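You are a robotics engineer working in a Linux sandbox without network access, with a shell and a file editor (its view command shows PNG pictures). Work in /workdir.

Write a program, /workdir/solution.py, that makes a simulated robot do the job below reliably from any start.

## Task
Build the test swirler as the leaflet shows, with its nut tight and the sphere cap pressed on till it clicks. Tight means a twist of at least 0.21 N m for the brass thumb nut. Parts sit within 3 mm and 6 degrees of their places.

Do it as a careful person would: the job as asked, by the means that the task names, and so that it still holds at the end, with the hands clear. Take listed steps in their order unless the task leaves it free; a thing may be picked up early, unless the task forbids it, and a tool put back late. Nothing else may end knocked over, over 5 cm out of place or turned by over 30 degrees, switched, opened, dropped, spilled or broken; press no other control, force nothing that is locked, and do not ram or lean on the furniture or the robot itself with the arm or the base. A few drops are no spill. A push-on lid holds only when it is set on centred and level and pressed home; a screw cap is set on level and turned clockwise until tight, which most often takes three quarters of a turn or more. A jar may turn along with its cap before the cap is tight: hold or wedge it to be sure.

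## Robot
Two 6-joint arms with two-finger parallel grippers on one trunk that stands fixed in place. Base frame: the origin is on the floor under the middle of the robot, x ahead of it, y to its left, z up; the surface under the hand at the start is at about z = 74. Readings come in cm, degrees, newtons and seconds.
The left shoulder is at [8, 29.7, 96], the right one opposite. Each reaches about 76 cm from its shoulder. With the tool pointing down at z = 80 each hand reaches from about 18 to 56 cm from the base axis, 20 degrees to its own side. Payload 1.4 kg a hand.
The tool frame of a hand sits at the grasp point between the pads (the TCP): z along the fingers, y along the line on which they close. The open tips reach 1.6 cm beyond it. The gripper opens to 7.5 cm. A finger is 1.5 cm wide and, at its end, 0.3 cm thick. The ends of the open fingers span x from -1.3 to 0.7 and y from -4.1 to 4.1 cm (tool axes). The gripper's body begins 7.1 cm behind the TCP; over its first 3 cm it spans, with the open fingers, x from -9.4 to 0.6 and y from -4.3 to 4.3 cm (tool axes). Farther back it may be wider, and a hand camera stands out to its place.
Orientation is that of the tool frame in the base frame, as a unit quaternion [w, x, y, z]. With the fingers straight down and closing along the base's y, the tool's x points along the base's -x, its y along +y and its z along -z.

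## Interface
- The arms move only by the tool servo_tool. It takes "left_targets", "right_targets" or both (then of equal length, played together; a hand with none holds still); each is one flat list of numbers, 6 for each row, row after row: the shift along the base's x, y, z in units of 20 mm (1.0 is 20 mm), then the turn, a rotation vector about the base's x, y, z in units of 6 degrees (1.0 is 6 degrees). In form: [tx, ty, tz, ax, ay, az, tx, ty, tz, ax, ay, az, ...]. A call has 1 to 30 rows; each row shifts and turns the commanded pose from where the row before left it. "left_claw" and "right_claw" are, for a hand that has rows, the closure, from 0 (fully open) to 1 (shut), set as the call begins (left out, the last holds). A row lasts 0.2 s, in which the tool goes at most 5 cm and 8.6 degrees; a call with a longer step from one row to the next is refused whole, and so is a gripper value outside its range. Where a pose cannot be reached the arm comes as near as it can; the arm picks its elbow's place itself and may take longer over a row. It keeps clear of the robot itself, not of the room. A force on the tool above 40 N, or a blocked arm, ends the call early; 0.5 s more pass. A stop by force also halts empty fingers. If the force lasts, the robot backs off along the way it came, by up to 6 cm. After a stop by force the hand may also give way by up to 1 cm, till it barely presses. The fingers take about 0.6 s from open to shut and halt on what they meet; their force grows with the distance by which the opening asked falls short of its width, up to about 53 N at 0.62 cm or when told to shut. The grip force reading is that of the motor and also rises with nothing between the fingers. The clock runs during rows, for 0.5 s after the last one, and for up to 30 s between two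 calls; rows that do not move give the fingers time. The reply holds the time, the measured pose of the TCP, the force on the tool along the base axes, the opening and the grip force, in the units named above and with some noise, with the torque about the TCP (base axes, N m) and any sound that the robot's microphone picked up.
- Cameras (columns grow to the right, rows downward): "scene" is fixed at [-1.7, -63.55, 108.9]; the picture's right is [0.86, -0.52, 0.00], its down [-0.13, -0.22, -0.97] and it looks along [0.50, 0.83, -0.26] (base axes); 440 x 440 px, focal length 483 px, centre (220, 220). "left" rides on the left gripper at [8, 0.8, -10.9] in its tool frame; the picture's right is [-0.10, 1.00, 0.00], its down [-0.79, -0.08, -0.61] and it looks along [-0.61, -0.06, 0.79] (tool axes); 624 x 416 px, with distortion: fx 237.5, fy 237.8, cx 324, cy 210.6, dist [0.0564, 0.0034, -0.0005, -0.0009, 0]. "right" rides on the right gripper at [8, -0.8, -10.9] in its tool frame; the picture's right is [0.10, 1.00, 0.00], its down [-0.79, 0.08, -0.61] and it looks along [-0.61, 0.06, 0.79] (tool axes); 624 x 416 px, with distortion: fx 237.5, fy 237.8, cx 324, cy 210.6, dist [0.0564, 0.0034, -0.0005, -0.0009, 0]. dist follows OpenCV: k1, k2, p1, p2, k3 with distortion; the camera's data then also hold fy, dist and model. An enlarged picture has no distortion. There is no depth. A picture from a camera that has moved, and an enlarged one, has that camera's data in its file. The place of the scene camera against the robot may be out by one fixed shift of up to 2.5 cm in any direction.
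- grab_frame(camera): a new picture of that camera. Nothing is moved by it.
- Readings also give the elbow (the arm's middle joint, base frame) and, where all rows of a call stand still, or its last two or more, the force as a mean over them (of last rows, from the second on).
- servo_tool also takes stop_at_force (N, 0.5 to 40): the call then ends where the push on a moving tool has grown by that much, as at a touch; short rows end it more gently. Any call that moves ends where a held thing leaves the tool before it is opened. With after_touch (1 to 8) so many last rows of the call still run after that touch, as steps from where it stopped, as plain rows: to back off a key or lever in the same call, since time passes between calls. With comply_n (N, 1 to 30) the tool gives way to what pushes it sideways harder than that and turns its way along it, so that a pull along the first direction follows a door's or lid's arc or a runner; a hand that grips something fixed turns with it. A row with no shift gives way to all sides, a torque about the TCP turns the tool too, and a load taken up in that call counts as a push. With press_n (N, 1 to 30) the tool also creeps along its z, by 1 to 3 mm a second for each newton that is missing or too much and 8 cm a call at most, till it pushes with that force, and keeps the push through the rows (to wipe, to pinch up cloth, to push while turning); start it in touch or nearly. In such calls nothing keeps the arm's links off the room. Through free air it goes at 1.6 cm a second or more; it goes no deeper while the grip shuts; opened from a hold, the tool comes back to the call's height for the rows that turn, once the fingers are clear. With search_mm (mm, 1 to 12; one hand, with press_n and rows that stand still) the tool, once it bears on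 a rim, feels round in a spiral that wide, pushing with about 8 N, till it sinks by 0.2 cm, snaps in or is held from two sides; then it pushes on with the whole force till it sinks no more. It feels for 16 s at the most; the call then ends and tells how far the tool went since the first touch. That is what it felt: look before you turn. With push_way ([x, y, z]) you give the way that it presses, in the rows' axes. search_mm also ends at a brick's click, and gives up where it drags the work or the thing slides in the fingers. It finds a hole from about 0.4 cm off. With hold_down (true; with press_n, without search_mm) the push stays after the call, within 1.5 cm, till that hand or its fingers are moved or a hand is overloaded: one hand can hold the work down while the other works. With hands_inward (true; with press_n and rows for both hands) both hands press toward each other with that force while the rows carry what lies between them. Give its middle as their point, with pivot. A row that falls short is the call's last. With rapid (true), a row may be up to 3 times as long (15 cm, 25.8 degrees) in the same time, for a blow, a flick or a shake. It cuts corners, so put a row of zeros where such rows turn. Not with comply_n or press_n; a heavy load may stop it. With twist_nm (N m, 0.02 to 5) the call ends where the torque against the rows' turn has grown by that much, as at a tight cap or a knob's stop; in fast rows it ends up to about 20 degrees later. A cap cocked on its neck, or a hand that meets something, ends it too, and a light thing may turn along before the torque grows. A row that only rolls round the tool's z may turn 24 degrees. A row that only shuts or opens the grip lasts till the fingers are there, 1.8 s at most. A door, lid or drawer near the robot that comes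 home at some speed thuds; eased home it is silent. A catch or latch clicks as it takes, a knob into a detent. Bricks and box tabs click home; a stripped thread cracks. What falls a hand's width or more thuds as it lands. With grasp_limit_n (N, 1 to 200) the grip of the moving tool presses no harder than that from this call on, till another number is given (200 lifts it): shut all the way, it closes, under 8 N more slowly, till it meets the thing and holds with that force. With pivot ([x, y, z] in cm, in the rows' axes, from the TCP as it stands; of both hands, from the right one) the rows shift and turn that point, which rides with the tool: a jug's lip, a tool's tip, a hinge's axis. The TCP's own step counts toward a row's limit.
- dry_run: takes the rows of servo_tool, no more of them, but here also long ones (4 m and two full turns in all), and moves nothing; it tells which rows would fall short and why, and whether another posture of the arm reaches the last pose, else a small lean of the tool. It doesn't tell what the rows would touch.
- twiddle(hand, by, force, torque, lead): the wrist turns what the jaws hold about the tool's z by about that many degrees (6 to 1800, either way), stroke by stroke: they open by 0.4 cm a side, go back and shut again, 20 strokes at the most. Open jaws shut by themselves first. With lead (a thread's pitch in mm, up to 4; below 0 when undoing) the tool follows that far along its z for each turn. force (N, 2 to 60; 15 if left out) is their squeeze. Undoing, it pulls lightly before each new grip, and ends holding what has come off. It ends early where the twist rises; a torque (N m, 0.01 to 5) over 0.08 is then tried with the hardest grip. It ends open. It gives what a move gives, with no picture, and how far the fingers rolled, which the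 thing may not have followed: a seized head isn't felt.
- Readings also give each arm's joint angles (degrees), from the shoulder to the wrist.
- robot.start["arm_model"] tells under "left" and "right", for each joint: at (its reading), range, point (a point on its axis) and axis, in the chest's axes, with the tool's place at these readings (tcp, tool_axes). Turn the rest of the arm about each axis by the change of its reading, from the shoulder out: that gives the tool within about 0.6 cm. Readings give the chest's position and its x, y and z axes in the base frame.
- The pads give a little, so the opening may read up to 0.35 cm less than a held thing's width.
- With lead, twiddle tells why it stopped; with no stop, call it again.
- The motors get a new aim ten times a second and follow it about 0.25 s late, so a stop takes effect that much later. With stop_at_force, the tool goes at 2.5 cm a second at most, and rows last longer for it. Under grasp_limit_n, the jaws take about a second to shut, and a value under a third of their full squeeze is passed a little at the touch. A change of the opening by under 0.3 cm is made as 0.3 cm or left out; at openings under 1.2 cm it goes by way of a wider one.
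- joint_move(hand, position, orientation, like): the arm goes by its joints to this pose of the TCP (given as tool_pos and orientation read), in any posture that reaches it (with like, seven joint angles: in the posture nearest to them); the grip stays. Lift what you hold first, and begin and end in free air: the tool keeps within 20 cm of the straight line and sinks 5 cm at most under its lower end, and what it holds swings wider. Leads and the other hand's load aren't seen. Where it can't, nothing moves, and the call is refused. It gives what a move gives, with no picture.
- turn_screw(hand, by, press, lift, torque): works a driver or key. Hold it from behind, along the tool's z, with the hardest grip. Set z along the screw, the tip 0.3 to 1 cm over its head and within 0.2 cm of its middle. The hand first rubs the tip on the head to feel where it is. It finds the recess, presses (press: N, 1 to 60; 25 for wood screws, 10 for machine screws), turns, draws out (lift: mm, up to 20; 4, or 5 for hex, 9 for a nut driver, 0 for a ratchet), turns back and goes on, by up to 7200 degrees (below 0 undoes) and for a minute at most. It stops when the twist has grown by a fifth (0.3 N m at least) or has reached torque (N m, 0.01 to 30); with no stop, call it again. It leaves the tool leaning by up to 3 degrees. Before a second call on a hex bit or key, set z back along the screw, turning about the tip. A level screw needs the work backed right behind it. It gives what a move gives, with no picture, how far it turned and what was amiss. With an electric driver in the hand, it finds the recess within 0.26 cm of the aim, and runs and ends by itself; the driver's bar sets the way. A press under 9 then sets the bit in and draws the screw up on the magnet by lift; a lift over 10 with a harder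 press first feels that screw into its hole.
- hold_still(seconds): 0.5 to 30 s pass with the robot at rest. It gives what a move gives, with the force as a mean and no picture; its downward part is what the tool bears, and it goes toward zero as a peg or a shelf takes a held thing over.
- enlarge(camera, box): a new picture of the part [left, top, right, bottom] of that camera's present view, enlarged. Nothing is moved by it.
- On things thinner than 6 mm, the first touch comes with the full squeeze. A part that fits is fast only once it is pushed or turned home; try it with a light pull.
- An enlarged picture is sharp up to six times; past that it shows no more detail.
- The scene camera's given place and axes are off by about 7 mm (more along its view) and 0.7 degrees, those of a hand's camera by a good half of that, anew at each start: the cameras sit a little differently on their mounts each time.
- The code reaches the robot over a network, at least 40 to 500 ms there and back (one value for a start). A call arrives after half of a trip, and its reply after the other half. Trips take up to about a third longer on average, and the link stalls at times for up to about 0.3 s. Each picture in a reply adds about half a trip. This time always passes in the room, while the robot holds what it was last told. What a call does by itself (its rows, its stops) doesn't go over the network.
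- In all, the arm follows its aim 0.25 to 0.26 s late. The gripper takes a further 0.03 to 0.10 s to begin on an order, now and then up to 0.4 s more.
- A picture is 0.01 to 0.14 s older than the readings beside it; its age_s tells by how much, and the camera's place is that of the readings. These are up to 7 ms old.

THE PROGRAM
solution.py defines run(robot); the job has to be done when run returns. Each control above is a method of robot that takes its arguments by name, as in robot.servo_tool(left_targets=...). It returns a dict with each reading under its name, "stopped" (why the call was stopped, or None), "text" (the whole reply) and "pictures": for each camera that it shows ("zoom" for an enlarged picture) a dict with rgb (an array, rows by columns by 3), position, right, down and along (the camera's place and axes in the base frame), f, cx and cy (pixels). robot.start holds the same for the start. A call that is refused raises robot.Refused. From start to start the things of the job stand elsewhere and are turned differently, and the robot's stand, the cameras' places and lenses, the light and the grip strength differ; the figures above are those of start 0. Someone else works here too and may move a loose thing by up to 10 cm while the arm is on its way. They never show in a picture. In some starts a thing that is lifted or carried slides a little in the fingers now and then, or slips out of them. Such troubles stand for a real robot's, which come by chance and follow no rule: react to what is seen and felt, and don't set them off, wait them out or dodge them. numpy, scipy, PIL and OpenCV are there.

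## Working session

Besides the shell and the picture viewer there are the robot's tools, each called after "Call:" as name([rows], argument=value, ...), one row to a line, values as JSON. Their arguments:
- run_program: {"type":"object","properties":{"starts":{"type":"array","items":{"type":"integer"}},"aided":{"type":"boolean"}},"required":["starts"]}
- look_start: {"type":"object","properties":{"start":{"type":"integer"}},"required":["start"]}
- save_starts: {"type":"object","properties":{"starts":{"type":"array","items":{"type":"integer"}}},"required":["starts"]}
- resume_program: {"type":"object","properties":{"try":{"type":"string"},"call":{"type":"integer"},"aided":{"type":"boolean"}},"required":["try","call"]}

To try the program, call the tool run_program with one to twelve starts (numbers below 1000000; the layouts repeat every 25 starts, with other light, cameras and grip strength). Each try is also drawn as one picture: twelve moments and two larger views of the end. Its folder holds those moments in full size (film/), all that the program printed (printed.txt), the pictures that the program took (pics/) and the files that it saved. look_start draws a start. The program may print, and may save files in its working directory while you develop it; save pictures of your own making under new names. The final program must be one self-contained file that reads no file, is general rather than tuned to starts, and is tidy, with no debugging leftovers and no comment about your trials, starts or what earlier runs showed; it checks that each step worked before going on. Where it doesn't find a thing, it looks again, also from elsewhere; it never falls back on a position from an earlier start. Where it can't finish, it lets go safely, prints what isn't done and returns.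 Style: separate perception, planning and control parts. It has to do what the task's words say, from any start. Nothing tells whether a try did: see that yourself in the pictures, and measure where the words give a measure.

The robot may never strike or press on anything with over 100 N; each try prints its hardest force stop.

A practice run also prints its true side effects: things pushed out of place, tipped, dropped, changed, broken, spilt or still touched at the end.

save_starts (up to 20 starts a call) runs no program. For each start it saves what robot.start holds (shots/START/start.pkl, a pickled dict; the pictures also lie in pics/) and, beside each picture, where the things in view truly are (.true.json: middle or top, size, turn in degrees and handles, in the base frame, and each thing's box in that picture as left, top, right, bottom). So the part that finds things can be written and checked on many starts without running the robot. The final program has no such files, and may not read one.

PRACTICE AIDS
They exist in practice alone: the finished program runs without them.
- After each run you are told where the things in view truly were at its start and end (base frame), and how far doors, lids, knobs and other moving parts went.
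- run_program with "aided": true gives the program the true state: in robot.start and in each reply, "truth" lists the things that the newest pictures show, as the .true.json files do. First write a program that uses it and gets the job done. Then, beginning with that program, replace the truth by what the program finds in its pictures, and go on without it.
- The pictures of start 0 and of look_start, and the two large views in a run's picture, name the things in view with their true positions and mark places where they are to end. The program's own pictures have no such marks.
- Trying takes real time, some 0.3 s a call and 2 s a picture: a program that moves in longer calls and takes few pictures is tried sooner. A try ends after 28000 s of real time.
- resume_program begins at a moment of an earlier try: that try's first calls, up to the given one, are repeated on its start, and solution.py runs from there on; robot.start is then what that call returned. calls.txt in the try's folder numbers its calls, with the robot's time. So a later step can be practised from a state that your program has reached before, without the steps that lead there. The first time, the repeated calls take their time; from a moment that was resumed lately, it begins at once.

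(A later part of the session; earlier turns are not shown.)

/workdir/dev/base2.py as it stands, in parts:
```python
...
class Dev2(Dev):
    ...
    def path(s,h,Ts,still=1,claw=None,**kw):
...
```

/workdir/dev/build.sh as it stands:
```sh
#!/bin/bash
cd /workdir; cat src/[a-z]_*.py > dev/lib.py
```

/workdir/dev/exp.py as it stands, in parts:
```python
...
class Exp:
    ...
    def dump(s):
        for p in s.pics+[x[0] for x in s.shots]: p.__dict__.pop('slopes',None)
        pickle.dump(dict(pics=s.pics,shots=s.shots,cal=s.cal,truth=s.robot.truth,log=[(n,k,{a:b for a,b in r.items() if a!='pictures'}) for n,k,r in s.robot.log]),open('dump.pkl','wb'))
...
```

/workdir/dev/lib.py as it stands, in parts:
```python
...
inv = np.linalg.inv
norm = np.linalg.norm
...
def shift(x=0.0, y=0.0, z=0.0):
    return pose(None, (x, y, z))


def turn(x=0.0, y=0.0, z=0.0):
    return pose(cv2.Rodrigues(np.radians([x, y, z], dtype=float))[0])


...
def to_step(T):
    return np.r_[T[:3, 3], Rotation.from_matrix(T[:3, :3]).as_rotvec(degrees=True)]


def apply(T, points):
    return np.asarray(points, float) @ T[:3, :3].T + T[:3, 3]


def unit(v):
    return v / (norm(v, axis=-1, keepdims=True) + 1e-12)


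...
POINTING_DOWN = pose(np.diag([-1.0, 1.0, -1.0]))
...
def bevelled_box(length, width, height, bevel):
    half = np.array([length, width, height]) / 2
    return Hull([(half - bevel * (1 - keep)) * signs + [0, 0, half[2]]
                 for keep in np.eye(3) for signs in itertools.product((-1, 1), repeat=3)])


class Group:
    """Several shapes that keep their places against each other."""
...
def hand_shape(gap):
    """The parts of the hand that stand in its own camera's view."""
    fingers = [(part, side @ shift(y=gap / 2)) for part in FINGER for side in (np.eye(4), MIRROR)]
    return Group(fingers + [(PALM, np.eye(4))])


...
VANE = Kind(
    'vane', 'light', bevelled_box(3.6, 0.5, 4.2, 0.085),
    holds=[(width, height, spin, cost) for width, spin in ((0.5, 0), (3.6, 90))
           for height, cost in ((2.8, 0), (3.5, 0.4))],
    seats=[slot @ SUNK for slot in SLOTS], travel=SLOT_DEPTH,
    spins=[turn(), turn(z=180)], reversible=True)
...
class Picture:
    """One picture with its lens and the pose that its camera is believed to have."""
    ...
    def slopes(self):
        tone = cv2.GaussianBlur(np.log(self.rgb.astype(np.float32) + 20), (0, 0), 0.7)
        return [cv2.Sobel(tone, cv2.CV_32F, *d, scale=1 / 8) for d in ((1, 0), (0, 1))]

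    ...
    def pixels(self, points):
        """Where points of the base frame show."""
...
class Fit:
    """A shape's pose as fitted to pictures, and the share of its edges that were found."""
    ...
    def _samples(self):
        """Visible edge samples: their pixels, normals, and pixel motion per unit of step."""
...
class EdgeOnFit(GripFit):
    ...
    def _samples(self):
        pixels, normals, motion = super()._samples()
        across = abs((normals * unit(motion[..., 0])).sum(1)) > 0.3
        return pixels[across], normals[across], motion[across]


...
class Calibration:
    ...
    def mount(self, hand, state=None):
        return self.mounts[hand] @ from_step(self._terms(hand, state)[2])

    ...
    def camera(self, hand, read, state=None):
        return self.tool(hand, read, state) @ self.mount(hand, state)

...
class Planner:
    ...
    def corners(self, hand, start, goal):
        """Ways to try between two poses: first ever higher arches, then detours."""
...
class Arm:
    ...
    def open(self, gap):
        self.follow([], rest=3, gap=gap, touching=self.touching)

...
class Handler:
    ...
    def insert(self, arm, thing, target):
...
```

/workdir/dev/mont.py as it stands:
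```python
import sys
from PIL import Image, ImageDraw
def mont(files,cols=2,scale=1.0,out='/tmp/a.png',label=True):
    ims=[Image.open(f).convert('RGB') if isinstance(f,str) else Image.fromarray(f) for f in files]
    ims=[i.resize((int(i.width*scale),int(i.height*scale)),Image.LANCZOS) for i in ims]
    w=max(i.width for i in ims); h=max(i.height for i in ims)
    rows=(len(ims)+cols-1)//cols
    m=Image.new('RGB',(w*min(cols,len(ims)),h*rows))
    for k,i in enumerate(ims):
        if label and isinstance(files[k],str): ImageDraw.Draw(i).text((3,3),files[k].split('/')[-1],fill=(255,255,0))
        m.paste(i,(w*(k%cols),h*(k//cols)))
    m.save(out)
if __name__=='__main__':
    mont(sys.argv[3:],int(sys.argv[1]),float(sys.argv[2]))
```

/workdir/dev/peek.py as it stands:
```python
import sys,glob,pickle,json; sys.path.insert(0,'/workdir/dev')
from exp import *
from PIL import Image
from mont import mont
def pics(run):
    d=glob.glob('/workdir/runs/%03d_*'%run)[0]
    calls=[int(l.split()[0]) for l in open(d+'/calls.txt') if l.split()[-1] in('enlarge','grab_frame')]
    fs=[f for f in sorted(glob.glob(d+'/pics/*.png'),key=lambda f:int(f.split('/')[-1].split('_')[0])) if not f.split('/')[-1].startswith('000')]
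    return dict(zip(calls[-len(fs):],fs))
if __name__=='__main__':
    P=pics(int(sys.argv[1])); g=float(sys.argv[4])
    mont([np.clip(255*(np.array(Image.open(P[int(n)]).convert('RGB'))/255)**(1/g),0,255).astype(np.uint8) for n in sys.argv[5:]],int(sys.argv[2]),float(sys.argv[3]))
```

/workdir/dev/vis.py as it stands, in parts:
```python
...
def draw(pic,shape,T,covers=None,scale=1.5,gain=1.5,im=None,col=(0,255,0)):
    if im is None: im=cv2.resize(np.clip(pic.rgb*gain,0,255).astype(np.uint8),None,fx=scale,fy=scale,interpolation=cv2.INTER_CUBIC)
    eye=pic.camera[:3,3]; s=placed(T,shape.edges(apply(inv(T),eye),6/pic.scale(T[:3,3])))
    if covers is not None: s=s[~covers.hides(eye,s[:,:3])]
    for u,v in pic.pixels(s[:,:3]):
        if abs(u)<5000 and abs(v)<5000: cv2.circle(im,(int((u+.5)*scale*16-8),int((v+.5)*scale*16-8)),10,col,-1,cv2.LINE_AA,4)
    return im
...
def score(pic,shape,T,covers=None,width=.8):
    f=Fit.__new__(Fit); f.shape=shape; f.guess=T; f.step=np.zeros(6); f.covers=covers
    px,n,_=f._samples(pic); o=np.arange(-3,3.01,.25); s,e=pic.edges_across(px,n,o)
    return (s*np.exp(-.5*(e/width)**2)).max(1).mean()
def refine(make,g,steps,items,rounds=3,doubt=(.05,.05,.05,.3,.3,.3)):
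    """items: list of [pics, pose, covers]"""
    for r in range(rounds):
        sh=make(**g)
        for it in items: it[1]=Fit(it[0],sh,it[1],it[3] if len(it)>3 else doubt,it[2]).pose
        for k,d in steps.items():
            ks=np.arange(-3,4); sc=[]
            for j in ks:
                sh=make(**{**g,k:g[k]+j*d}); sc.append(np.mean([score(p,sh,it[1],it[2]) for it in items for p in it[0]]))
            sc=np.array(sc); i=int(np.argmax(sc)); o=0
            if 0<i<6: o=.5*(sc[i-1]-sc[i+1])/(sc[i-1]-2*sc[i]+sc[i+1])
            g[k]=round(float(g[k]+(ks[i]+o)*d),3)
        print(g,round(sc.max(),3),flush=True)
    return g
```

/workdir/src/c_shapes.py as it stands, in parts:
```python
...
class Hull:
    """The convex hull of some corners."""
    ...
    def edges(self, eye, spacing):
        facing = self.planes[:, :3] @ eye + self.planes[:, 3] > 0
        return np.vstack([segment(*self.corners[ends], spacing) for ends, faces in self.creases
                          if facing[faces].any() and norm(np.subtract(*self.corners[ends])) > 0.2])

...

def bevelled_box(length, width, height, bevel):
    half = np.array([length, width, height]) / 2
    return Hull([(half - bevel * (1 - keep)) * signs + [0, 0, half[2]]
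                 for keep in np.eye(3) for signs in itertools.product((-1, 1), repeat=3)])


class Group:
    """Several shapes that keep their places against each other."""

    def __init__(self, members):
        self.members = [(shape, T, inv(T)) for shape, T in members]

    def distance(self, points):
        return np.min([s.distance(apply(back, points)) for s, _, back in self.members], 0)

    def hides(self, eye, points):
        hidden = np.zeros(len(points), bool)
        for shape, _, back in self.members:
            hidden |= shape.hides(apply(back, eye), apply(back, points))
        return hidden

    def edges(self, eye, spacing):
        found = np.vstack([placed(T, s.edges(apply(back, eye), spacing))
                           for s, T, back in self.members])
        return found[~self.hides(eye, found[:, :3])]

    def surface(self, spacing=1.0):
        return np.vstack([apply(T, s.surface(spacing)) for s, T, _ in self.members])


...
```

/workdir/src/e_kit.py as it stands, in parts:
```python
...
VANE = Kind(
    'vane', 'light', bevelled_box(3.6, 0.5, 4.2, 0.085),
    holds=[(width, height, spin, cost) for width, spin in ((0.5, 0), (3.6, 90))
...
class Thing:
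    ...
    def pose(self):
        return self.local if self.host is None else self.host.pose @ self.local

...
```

```bash
cd /workdir; cp -r src /tmp/src_012; grep -v "fit back\|planned\|fit vane\|lifted" runs/012_start8/notes.txt | cut -c1-110; grep planned runs/012_start8/notes.txt | awk '{printf "%s ",$3}'; ls runs/012_start8/*.pkl
```

```text
0 == vane left 0.48 w 0.50 tilt 0.00 to back plate
3   fit rack 0.60 1359 [0.09 0.28 -0.23 0.39 0.44 0.09]
7 shut vane 0.42 0.50 [0.05 0.04 -0.06] [0.09 0.05 -0.10 -0.05 0.34 -0.05]
9   fit held vane 0.55 460 [0.19 -0.05 0.03 -0.34 -0.26 -0.40]
12   fit held vane 0.51 440 [-0.01 -0.03 0.48 -0.11 -3.21 0.70]
15 mouth [0.04 0.03 0.03 -0.14 -0.02 -0.09]
16 in [-0.01 0.03 0.29 -0.07 0.13 -0.09] [-1.7, 0.0, 0.7]
19 seated [-0.02 -0.00 0.03 -0.09 0.15 0.13]
19 == vane left 0.50 w 0.50 tilt 0.00 to back plate
22   fit rack 0.59 1226 [0.02 -0.06 -0.16 0.10 0.28 -0.03]
26 shut vane 0.39 0.50 [-0.00 -0.05 -0.01] [-0.00 -0.06 -0.10 0.21 0.29 0.15]
28   fit held vane 0.55 455 [0.34 -0.07 0.04 -0.43 -0.72 -0.01]
32   fit held vane 0.57 449 [-0.02 -0.01 0.03 -0.09 0.07 0.17]
35 mouth [0.04 -0.01 -0.23 0.14 0.00 -0.16]
36 in [0.16 -0.01 0.30 -0.24 -0.47 -0.16] [0.6, 0.1, 1.9]
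39 seated [-0.01 0.00 0.05 0.05 0.03 -0.01]
39 == vane left 0.51 w 0.50 tilt 0.00 to back plate
42   fit rack 0.62 830 [-0.11 -0.19 -0.28 0.26 0.25 0.03]
46 shut vane 0.42 0.50 [0.01 -0.01 -0.00] [0.06 -0.00 -0.02 0.26 0.10 -0.13]
48   fit held vane 0.56 460 [-0.03 -0.06 -0.10 -0.19 0.70 0.18]
51   fit held vane 0.57 455 [0.01 -0.00 -0.01 0.09 -0.05 -0.03]
53 mouth [0.01 0.03 -0.05 -0.05 -0.16 -0.02]
54 in [0.03 0.01 0.38 -0.12 -0.00 0.08] [1.0, -0.1, 2.6]
57 seated [-0.01 0.04 -0.01 0.26 -0.25 -0.05]
57 == vane left 1.44 w 0.50 tilt 0.00 to back plate
60   fit rack 0.61 1000 [-0.13 0.16 -0.08 0.09 0.19 -0.15]
64 shut vane 0.42 0.50 [0.01 0.03 0.03] [0.10 -0.00 -0.01 -0.14 -0.26 0.02]
66   fit held vane 0.52 455 [-0.15 -0.06 0.05 -0.74 -0.07 0.19]
69   fit held vane 0.57 460 [0.00 -0.00 0.01 0.18 0.15 0.01]
74 mouth [-0.02 -0.00 0.29 -0.21 0.13 0.12]
75 in [0.02 -0.00 0.37 -0.56 -0.20 0.01] [0.0, 0.3, 0.3]
78 seated [0.01 -0.01 0.07 0.07 -0.09 0.25]
78 == back plate left 1.30 w 0.80 tilt 15.00 to None
85 shut back plate 0.73 0.80 [0.04 -0.05 -0.01] [0.17 -0.08 -0.07 0.14 -0.29 0.14]
90   fit held back plate 0.71 2295 [-0.01 -0.08 0.02 -0.07 -2.41 0.45]
93 down [-0.06 0.05 -0.11 0.04 -0.52 0.03] [0.1, 0.5, -4.0]
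95 == vane left 1.00 w 0.50 tilt 0.00 to back plate
98   fit rack 0.61 1187 [-0.08 0.22 -0.07 0.21 0.05 0.02]
102 shut vane 0.42 0.50 [0.11 0.01 0.08] [0.16 0.01 0.07 0.14 -0.47 -0.07]
104   fit held vane 0.61 450 [-0.29 -0.07 0.05 -0.85 0.10 0.18]
107   fit held vane 0.57 470 [-0.01 -0.00 0.02 0.27 0.11 0.08]
113 mouth [-0.02 -0.04 -0.10 0.15 0.18 0.01]
114 in [0.02 -0.09 0.33 -0.29 -0.33 0.02] [0.9, 0.4, 0.8]
117 seated [-0.04 -0.09 0.04 -1.33 0.05 0.59]
117 == vane left 1.15 w 0.50 tilt 0.00 to back plate
121   fit rack 0.59 997 [0.11 -0.42 -0.03 -0.10 0.20 -0.05]
125 shut vane 0.42 0.50 [0.03 -0.02 -0.12] [-0.04 -0.06 -0.30 0.07 0.08 -0.11]
127   fit held vane 0.56 450 [0.15 -0.06 0.10 -0.13 -0.65 0.08]
131   fit held vane 0.61 450 [-0.01 -0.00 0.02 -0.15 0.03 0.20]
137 mouth [0.06 0.03 0.27 0.17 -0.16 0.02]
138 in [0.01 -0.04 0.32 0.10 -0.01 0.02] [-0.5, 1.3, 0.4]
141 seated [0.02 -0.02 -0.00 -0.28 0.18 0.15]
141 == vane left 1.03 w 3.60 tilt 25.00 to rack
144   fit rack 0.70 657 [-0.05 0.10 0.04 0.33 0.14 0.13]
148 shut vane 3.50 3.60 [-0.04 -0.04 -0.04] [0.03 -0.00 -0.01 -0.15 -0.01 0.12]
150   fit held vane 0.64 537 [0.12 0.01 -0.10 -0.34 -3.06 -0.02]
152   fit rack 0.78 521 [0.09 -0.19 -0.04 0.38 0.20 0.04]
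153   fit held vane 0.62 533 [0.01 0.00 -0.01 0.14 -0.09 0.08]
158 mouth [0.01 -0.02 -0.23 0.21 -0.13 0.04]
159 in [0.49 -0.10 1.35 -0.11 -1.16 0.11] [-1.8, 0.3, 4.3]
162   fit rack 0.80 513 [-0.03 0.14 -0.05 0.31 0.18 0.11]
163   fit held vane 0.62 533 [-0.02 -0.00 0.03 -0.08 0.24 -0.09]
165 mouth [0.04 0.03 0.04 0.10 -0.22 -0.01]
166 in [0.04 0.04 1.24 0.11 -0.08 -0.01] [-2.0, 0.1, 5.8]
169   fit rack 0.79 519 [0.04 -0.03 -0.04 0.30 0.17 0.00]
170   fit held vane 0.63 533 [-0.00 -0.00 0.01 0.03 0.07 -0.00]
172 mouth [0.00 -0.02 0.01 -0.08 0.01 0.30]
173 in [0.00 -0.04 1.21 -0.08 0.01 0.30] [-0.4, -0.4, 4.6]
176   fit rack 0.80 525 [0.01 -0.02 -0.01 0.29 0.18 -0.03]
177   fit held vane 0.62 533 [0.00 -0.00 -0.00 -0.05 -0.01 -0.07]
181 mouth [-0.04 -0.03 -0.11 -0.04 0.21 -0.17]
182 in [-0.11 -0.03 0.70 0.27 -0.16 -0.10] [-1.7, -1.0, 1.0]
185   fit rack 0.82 599 [-0.09 -0.11 0.02 0.43 0.32 -0.19]
185 seated [-0.07 0.00 0.07 1.32 -0.31 0.10]
185 == vane left 0.83 w 0.50 tilt 0.00 to back plate
188   fit rack 0.69 845 [-0.04 0.13 -0.05 0.14 0.46 -0.30]
192 shut vane 0.42 0.50 [0.07 -0.05 -0.02] [0.15 -0.03 0.04 0.00 -0.06 -0.20]
194   fit held vane 0.58 460 [0.10 -0.04 0.01 -0.02 -0.10 -0.29]
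197   fit held vane 0.59 450 [-0.02 -0.00 0.04 0.01 0.07 -0.03]
203 mouth [-0.01 0.07 -0.35 0.13 -0.26 0.21]
204 in [0.10 -0.04 0.34 -0.16 -0.41 -0.05] [-0.3, 0.0, 1.8]
207 seated [-0.04 -0.03 0.09 -0.99 -0.49 0.86]
207 == shroud left 1.32 w 5.20 tilt 25.00 to back plate
210   fit shroud 0.82 1117 [-0.16 -0.59 0.48 -0.92 0.06 -0.01]
214 shut shroud 5.15 5.20 [-0.01 0.07 -0.14] [-0.04 0.12 -0.16 0.06 0.18 0.14]
216   fit held shroud 0.82 1089 [0.01 -0.05 0.02 0.07 -0.35 -0.02]
219   fit held shroud 0.79 1090 [-0.00 -0.00 0.01 0.01 0.01 -0.00]
225 mouth [0.03 0.02 0.24 0.07 0.06 0.19]
226 in [0.04 -0.09 0.25 -0.11 -0.26 0.05] [0.7, 0.3, -2.1]
227 home [-0.06 0.00 0.08 -0.10 -0.17 0.19] [0.4, 0.1, -1.3]
230   fit shroud 0.78 779 [-0.01 -0.02 0.03 -0.20 0.03 -0.00]
230 seated [-0.01 -0.02 0.03 -0.20 0.03 -0.00]
230 == neck plug left 0.62 w 2.20 tilt 0.00 to back plate
233   fit neck plug 0.80 661 [-0.38 -0.13 -0.12 0.06 0.30 0.00]
237 shut neck plug 2.07 2.20 [-0.04 0.02 0.08] [0.00 0.04 0.01 0.19 -0.12 -0.21]
239   fit held neck plug 0.74 809 [-0.03 -0.06 0.01 0.30 0.12 0.00]
242   fit held neck plug 0.75 815 [-0.00 -0.00 0.01 -0.05 -0.01 0.00]
247 mouth [0.00 0.01 0.00 -0.02 0.04 -0.08]
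248 in [0.08 -0.06 0.42 -0.36 -0.53 -0.08] [0.3, -0.3, 0.6]
249 home [0.13 -0.10 0.30 -0.45 -0.57 -0.02] [-0.5, 0.3, -0.6]
252   fit neck plug 0.79 389 [0.03 0.01 -0.01 0.16 0.06 -0.00]
252 seated [0.03 0.01 -0.01 0.16 0.06 -0.00]
252 == collar right 0.80 w 2.20 tilt 0.00 to None
256   fit collar 0.79 338 [-0.05 -0.27 -0.26 0.07 0.02 0.00]
260 shut collar 2.07 2.20 [-0.03 -0.02 0.11] [0.05 -0.00 0.09 -0.11 -0.02 0.11]
263   fit held collar 0.69 411 [-0.02 0.10 0.08 0.07 -0.15 -0.00]
265 down [-0.09 -0.01 -0.23 -0.27 0.03 -0.22] [-0.2, 0.1, 0.7]
267 == collar left 0.60 w 2.20 tilt 0.00 to back plate
271   fit collar 0.73 318 [0.06 -0.02 0.20 -0.31 -0.02 0.00]
276 shut collar 2.07 2.20 [-0.01 0.05 0.05] [0.04 0.03 0.02 0.10 -0.04 -0.03]
278   fit held collar 0.67 387 [-0.05 -0.06 0.03 0.17 -0.24 0.00]
281   fit held collar 0.65 390 [-0.00 -0.00 0.00 0.04 0.05 0.00]
284 mouth [0.04 0.03 0.12 -0.20 -0.10 -0.06]
285 in [0.14 -0.08 0.51 -0.45 -0.72 -0.06] [-0.8, 0.4, 0.2]
286 home [0.12 -0.07 0.08 -0.33 -0.48 -0.15] [-0.2, -0.4, -1.3]
289   fit collar 0.74 175 [-0.03 -0.00 0.04 -0.08 -0.20 0.00]
289 seated [-0.03 -0.00 0.04 -0.08 -0.20 0.00]
0.22 0.19 0.15 0.16 0.53 0.10 0.09 0.13 0.07 0.07 0.03 1.58 0.06 runs/012_start8/dump.pkl
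runs/012_start8/s117.pkl
runs/012_start8/s141.pkl
runs/012_start8/s185.pkl
runs/012_start8/s19.pkl
runs/012_start8/s207.pkl
runs/012_start8/s230.pkl
runs/012_start8/s252.pkl
runs/012_start8/s267.pkl
runs/012_start8/s289.pkl
runs/012_start8/s39.pkl
runs/012_start8/s57.pkl
runs/012_start8/s78.pkl
runs/012_start8/s95.pkl
```

View /workdir/runs/012_start8/film.png

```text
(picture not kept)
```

```bash
cd /workdir; head -3 runs/012_start8/calls.txt; tail -2 runs/012_start8/calls.txt; ls runs/012_start8/pics | head -4; cat > /tmp/h4.py <<'E'
import sys,time; sys.path.insert(0,'/workdir/dev')
from peek import *
import vis
d=pickle.load(open('runs/012_start8/dump.pkl','rb')); cal=d['cal']; log=d['log']
fs=[f for f in sorted(glob.glob('runs/012_start8/pics/*.png'),key=lambda f:int(f.split('/')[-1].split('_')[0])) if 'zoom' in f]
calls=[i+1 for i,l in enumerate(log) if l[0]=='enlarge']; P=dict(zip(calls,fs[-len(calls):]))
def load(n):
    data=json.load(open(P[n].replace('.png','.json'))); data['rgb']=np.array(Image.open(P[n]).convert('RGB'))
    return Picture(data,cal.mount('left'))
ims=[]
g=[g for g in VANE.grips if g.width>3 and abs(to_step(inv(POINTING_DOWN)@turn(z=-90)@g.pose)[4]-25)<1][0]
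for n in (150,153):
    print([ (t['centre'],t['yaw'],t['tilt']) for t in log[n-1][2]['truth'] if 'vane' in t['name'] and t['centre'][2]>77])
    p=load(n); cov=hand_shape(3.75); fr=shift(z=1); sh=Group([(VANE.shape,inv(fr)@inv(g.pose))])
    for tip in (0,-3):
        f=Fit(p,sh,fr@turn(y=tip),(.15,.05,.15,.4,.3,.4),cov); print(n,tip,round(f.support,3),f.step)
        if n==153: ims.append(vis.draw(p,sh,f.pose,cov,scale=2.4,gain=1.9)[150:800,300:1250])
mont(ims,2,1)
E
python3 /tmp/h4.py
```

```text
1 4.0 s servo_tool
2 5.4 s servo_tool
3 5.5 s enlarge
430 764.8 s servo_tool
431 764.8 s enlarge
173_zoom.json
173_zoom.png
177_zoom.json
177_zoom.png
[([60.3, 29.8, 79.2], -95.0, 1)]
150 0 0.141 [ 0.192  0.078  0.121 -0.013  0.139  0.088]
150 -3 0.165 [ 0.268  0.014  0.132  0.159 -0.255 -0.068]
[([52.5, 23.9, 80.4], -95.0, 3)]
153 0 0.132 [ 0.294  0.066  0.068 -0.09  -0.06  -0.008]
153 -3 0.124 [ 0.278  0.01   0.101  0.038  0.055 -0.056]
```

View /tmp/a.png

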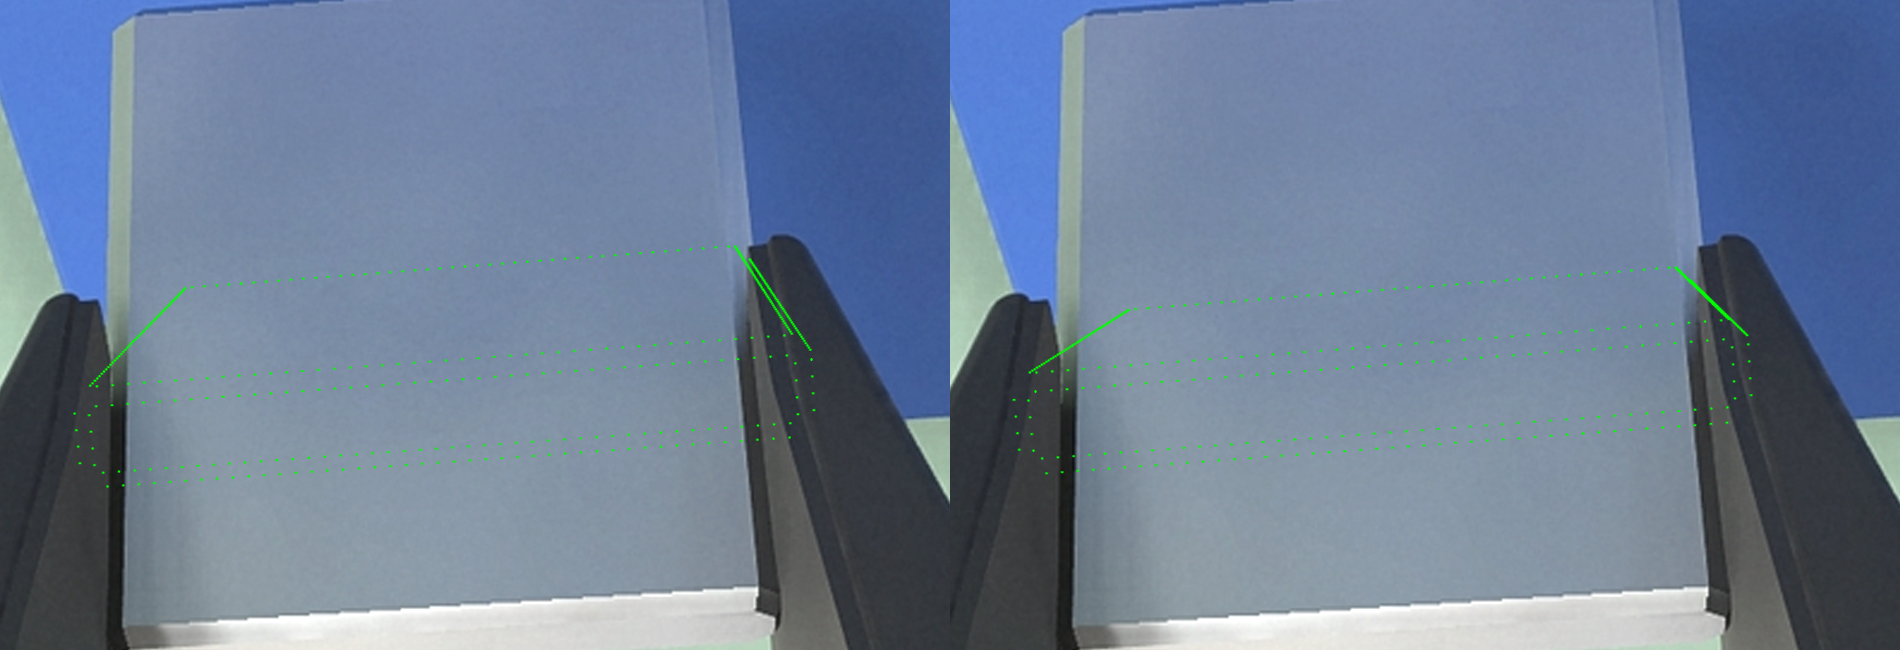

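```bash
cd /workdir; sed -i 's/\[4\]-25)<1/[4]+25)<1/; s/\[150:800,300:1250\]/[50:950,300:1250]/' /tmp/h4.py; python3 /tmp/h4.py
```

```text
[([60.3, 29.8, 79.2], -95.0, 1)]
150 0 0.55 [-0.145 -0.023  0.286  0.465 -0.092  0.44 ]
150 -3 0.642 [ 0.132  0.008 -0.114 -0.283  0.005  0.242]
[([52.5, 23.9, 80.4], -95.0, 3)]
153 0 0.553 [-0.129 -0.027  0.257  0.353 -0.122  0.414]
153 -3 0.628 [ 0.137  0.007 -0.123 -0.287 -0.034  0.231]
```

View /tmp/a.png

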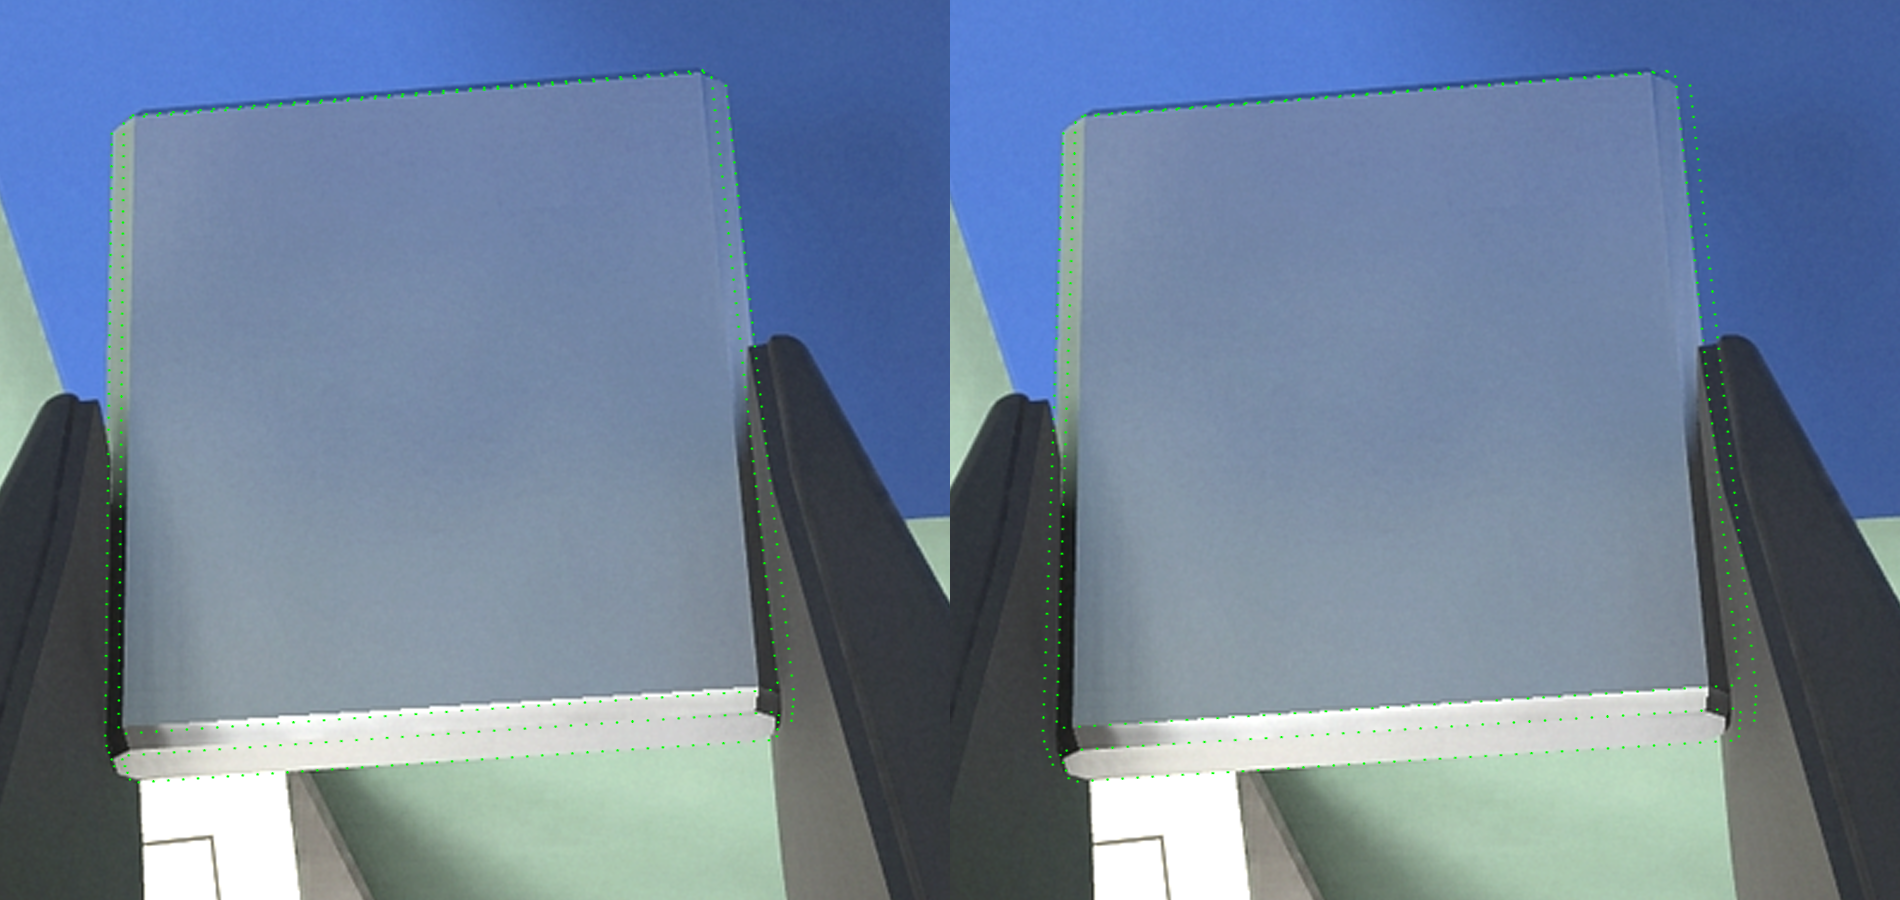

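```bash
cd /workdir; python3 - <<'E'
p='/workdir/dev/vis.py'; s=open(p).read()
s=s.replace("f.covers=covers\n    px,n,_=f._samples(pic)","f.covers=covers; f.picture=pic\n    px,n,_=f._samples()").replace("Fit(it[0],sh","Fit(it[0][0],sh")
open(p,'w').write(s)
E
cat > /tmp/h5.py <<'E'
exec(open('/tmp/h4.py').read().split('for n in (150')[0])
def mk(L,W,H,b): return bevelled_box(L,W,H,b)
p=load(153); cov=hand_shape(3.75); T=inv(g.pose)
P11=pics(11); data=json.load(open(P11[135].replace('.png','.json'))); data['rgb']=np.array(Image.open(P11[135]).convert('RGB')); p2=Picture(data,cal.mount('left'))
g2=[g for g in VANE.grips if g.width>3][0]
for b in (.085,.1,.115,.13,.145):
  for L,H in ((3.6,4.2),(3.55,4.2),(3.6,4.15)):
    out=[]
    for pp,gg in ((p,g),(p2,g2)):
        fr=shift(z=1); sh=Group([(mk(L,.5,H,b),inv(fr)@inv(gg.pose))])
        f=max((Fit(pp,sh,fr@turn(y=tip)@shift(x,0,z),(.1,.05,.1,.4,1.5,.4),cov) for tip in (0,-2) for x,z in ((0,0),(-.15,.2),(.15,-.1))),key=lambda f:f.support); out+=[round(f.support,2),fmt(to_step(inv(fr)@f.pose))]
    print(b,L,H,*out)
E
python3 /tmp/h5.py
```

```text
0.085 3.6 4.2 0.63 [0.15 0.01 -0.12 -0.27 -3.07 0.23] 0.58 [-0.17 -0.02 -0.00 0.17 -0.21 0.37]
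0.085 3.55 4.2 0.66 [0.10 0.04 -0.06 -0.12 -2.66 0.32] 0.61 [-0.04 -0.01 -0.19 0.23 -0.73 0.42]
0.085 3.6 4.15 0.61 [0.12 0.00 -0.14 -0.44 -2.04 0.16] 0.58 [0.01 0.03 -0.31 0.25 -0.53 0.47]
0.1 3.6 4.2 0.62 [0.04 0.04 0.02 -0.12 -1.72 0.29] 0.53 [0.04 0.04 -0.32 -0.31 -0.81 0.07]
0.1 3.55 4.2 0.63 [0.17 0.05 -0.14 -0.07 -2.03 0.29] 0.56 [-0.24 -0.07 0.06 -0.63 0.71 -0.11]
0.1 3.6 4.15 0.58 [0.03 0.04 -0.01 -0.21 -0.76 0.24] 0.52 [-0.15 -0.02 -0.10 0.14 0.73 0.30]
0.115 3.6 4.2 0.64 [-0.27 -0.07 0.44 -0.11 2.81 0.30] 0.52 [-0.29 -0.07 0.12 -0.44 1.31 0.02]
0.115 3.55 4.2 0.61 [-0.16 -0.06 0.29 -0.22 1.67 0.31] 0.53 [0.01 -0.01 -0.28 0.17 -0.45 0.38]
0.115 3.6 4.15 0.6 [0.07 0.04 -0.08 -0.17 -0.60 0.27] 0.52 [-0.29 -0.07 0.09 -0.42 1.81 0.03]
0.13 3.6 4.2 0.61 [-0.20 -0.05 0.34 -0.53 2.59 0.10] 0.52 [-0.21 -0.06 -0.01 -0.58 1.20 -0.11]
0.13 3.55 4.2 0.59 [-0.05 -0.04 0.15 -0.38 0.74 0.19] 0.53 [0.01 -0.02 -0.29 -0.13 -0.20 0.23]
0.13 3.6 4.15 0.65 [-0.21 -0.05 0.30 -0.56 3.75 0.07] 0.53 [-0.21 -0.06 -0.04 -0.59 1.68 -0.12]
0.145 3.6 4.2 0.65 [-0.12 -0.05 0.24 -0.47 1.89 0.09] 0.51 [-0.12 -0.05 -0.11 -0.59 0.69 -0.15]
0.145 3.55 4.2 0.69 [0.02 -0.04 0.04 -0.41 0.47 0.15] 0.58 [0.00 -0.04 -0.28 -0.57 0.15 -0.08]
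0.145 3.6 4.15 0.63 [-0.20 -0.05 0.28 -0.24 4.12 0.21] 0.52 [-0.17 -0.05 -0.10 -0.53 1.80 -0.09]
```

```bash
cd /workdir; cat > /tmp/h6.py <<'E'
exec(open('/tmp/h4.py').read().split('for n in (150')[0])
P11=pics(11)
def l11(n):
    data=json.load(open(P11[n].replace('.png','.json'))); data['rgb']=np.array(Image.open(P11[n]).convert('RGB')); return Picture(data,cal.mount('left'))
def scan(p,T,a,b,label,thr=.8):
    t=np.linspace(0,1,1200)[:,None]; X=np.array(a)*(1-t)+np.array(b)*t; px=p.pixels(apply(T,X)); n=unit(px[-1]-px[0]); al=n[::-1]*[1,-1]
    gsum=0
    for side in np.arange(-6,7,1.5):
        gsum=gsum+sum(cv2.remap(p.slopes[k],(px+side*al)[None].astype(np.float32),None,cv2.INTER_CUBIC)[0]*n[k] for k in (0,1))/9
    m=np.sqrt((gsum**2).mean(1))/p.noise; k=int(np.argmax(abs(np.subtract(b,a))))
    print(label,[(round(float(X[i,k]),3),int(m[i])) for i in range(8,1192) if m[i]==m[i-8:i+9].max() and m[i]>3])
T=shift(y=-.045)@inv(g.pose); p=load(153); eye=apply(inv(T),p.camera[:3,3]); print(eye); s=np.sign(eye[1])*.25
for z in (.6,1.5): scan(p,T,(-2.1,s,z),(2.1,s,z),'across z%.1f'%z)
scan(p,T,(0,s,-.4),(0,s,5.2),'up')
g2=[g for g in VANE.grips if g.width>3][0]; T=shift(y=-.045)@inv(g2.pose); p=l11(135); eye=apply(inv(T),p.camera[:3,3]); print(eye); s=np.sign(eye[1])*.25
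for z in (.6,1.2): scan(p,T,(-2.1,s,z),(2.1,s,z),'across z%.1f'%z)
scan(p,T,(0,s,-.4),(0,s,5.2),'up')
T=shift(.24,-.045,.05)@inv(VANE.grips[0].pose); p=l11(117); eye=apply(inv(T),p.camera[:3,3]); print(eye); s=np.sign(eye[0])*1.8
for z in (1,2.5,3.5): scan(p,T,(s,-.4,z),(s,.4,z),'end z%.1f'%z)
scan(p,T,(s*.9,-.4,4.2),(s*.9,.4,4.2),'top')
scan(p,T,(s,0,3.7),(s,0,4.7),'corner')
ims=[cv2.resize(np.clip(x*1.8,0,255).astype(np.uint8),None,fx=6,fy=6,interpolation=cv2.INTER_CUBIC) for x in (p.rgb[130:210,280:360],p.rgb[20:100,280:360],load(153).rgb[50:130,150:230],load(153).rgb[280:360,400:480])]
mont(ims,4,1)
E
python3 /tmp/h6.py
```

```text
[ -0.686 -13.245  10.597]
across z0.6 [(-1.788, 41), (-1.648, 11), (1.606, 19), (1.732, 39)]
across z1.5 [(-1.781, 50), (-1.669, 4), (1.613, 17), (1.736, 36)]
up [(0.086, 56), (4.018, 75), (4.154, 5), (4.327, 33), (4.635, 3), (4.78, 5), (4.85, 6), (4.906, 4)]
[-0.686 -8.709 15.464]
across z0.6 [(-1.788, 11), (-1.662, 10), (1.659, 24), (1.725, 66), (1.862, 18), (1.928, 15), (1.995, 21)]
across z1.2 [(-1.97, 3), (-1.778, 16), (-1.648, 10), (1.613, 9), (1.718, 8)]
up [(0.413, 9), (4.331, 89), (4.527, 44), (4.966, 14)]
[-8.469  0.686 15.514]
end z1.0 [(-0.253, 52), (-0.192, 6), (-0.145, 66), (0.101, 7), (0.165, 4), (0.259, 95), (0.339, 97)]
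end z2.5 [(-0.251, 61), (-0.209, 3), (-0.142, 52), (-0.104, 4), (0.092, 9), (0.154, 3), (0.237, 11), (0.312, 132), (0.368, 127)]
end z3.5 [(-0.249, 26), (-0.142, 47), (0.102, 8), (0.154, 5), (0.192, 4), (0.239, 12), (0.339, 85)]
top [(-0.33, 30), (-0.301, 22), (-0.264, 37), (0.07, 3), (0.108, 3), (0.158, 18), (0.234, 64), (0.301, 22), (0.341, 4), (0.367, 7)]
corner [(3.969, 3), (4.147, 83), (4.366, 14), (4.571, 5), (4.648, 5)]
```

View /tmp/a.png

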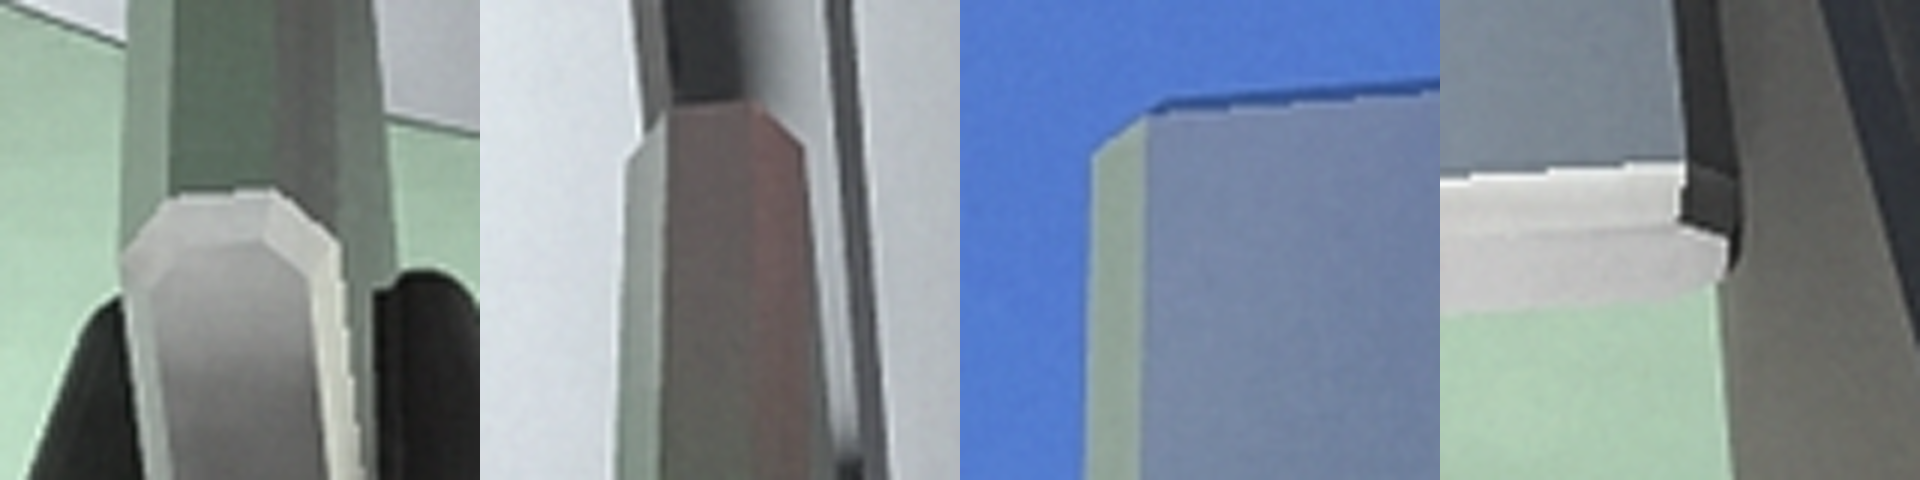

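```bash
cd /workdir; python3 - <<'E'
p='/workdir/src/c_shapes.py'; s=open(p).read()
a=s.index("def bevelled_box"); b=s.index("class Group")
s=s[:a]+'''def blade(length, width, height, corner, bevel):
    """An upright slab with its four corners cut off and a bevel round its top and its foot."""
    plan = [(length / 2, width / 2 - corner), (length / 2 - corner, width / 2)]
    inset = [(x - bevel * a, y - bevel * b) for (x, y), (a, b) in zip(plan, ((1, 0.414), (0.414, 1)))]
    return Hull([(x * i, y * j, z) for i, j in itertools.product((-1, 1), repeat=2)
                 for z, outline in ((0, inset), (bevel, plan), (height - bevel, plan), (height, inset))
                 for x, y in outline])


'''+s[b:]
s=s.replace("norm(np.subtract(*self.corners[ends])) > 0.2])","norm(np.subtract(*self.corners[ends])) > 0.15])")
open(p,'w').write(s)
p='/workdir/src/e_kit.py'; s=open(p).read()
s=s.replace("bevelled_box(3.6, 0.5, 4.2, 0.085)","blade(3.58, 0.5, 4.17, 0.135, 0.09)")
open(p,'w').write(s)
E
bash dev/build.sh; cat > /tmp/h5.py <<'E'
exec(open('/tmp/h6.py').read().split('def scan')[0])
g2=[g for g in VANE.grips if g.width>3][0]
items=[[[load(153)],shift(0,-.045,0)@inv(g.pose),hand_shape(3.75),(.1,.03,.1,.3,.3,.3)],[[load(150)],shift(0,-.045,0)@inv(g.pose),hand_shape(3.75),(.1,.03,.1,.3,.3,.3)],[[l11(135)],shift(0,-.045,-.28)@inv(g2.pose),hand_shape(3.75),(.1,.03,.1,.3,.3,.3)],[[l11(117)],shift(.24,-.045,.05)@inv(VANE.grips[0].pose),hand_shape(.7),(.03,.03,.03,.3,.3,.3)]]
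vis.refine(blade,dict(length=3.58,width=.5,height=4.17,corner=.135,bevel=.09),dict(corner=.008,bevel=.008,width=.008,height=.015,length=.01),items,4)
for it,gg in zip(items,(g,g,g2,VANE.grips[0])): print(to_step(shift(z=-1)@it[1]@gg.pose@shift(z=1)))
E
python3 /tmp/h5.py
```

```text
{'length': 3.575, 'width': 0.508, 'height': 4.171, 'corner': 0.135, 'bevel': 0.087} 0.633
{'length': 3.573, 'width': 0.513, 'height': 4.172, 'corner': 0.136, 'bevel': 0.086} 0.654
{'length': 3.572, 'width': 0.516, 'height': 4.173, 'corner': 0.137, 'bevel': 0.085} 0.662
{'length': 3.572, 'width': 0.519, 'height': 4.174, 'corner': 0.139, 'bevel': 0.084} 0.676
[-0.014 -0.031  0.095 -0.002 -0.387  0.448]
[ 0.067 -0.009 -0.021 -0.183 -1.113  0.324]
[-0.03  -0.027 -0.237 -0.114 -0.639  0.23 ]
[ 0.237 -0.06   0.028  0.004  0.203 -0.251]
```

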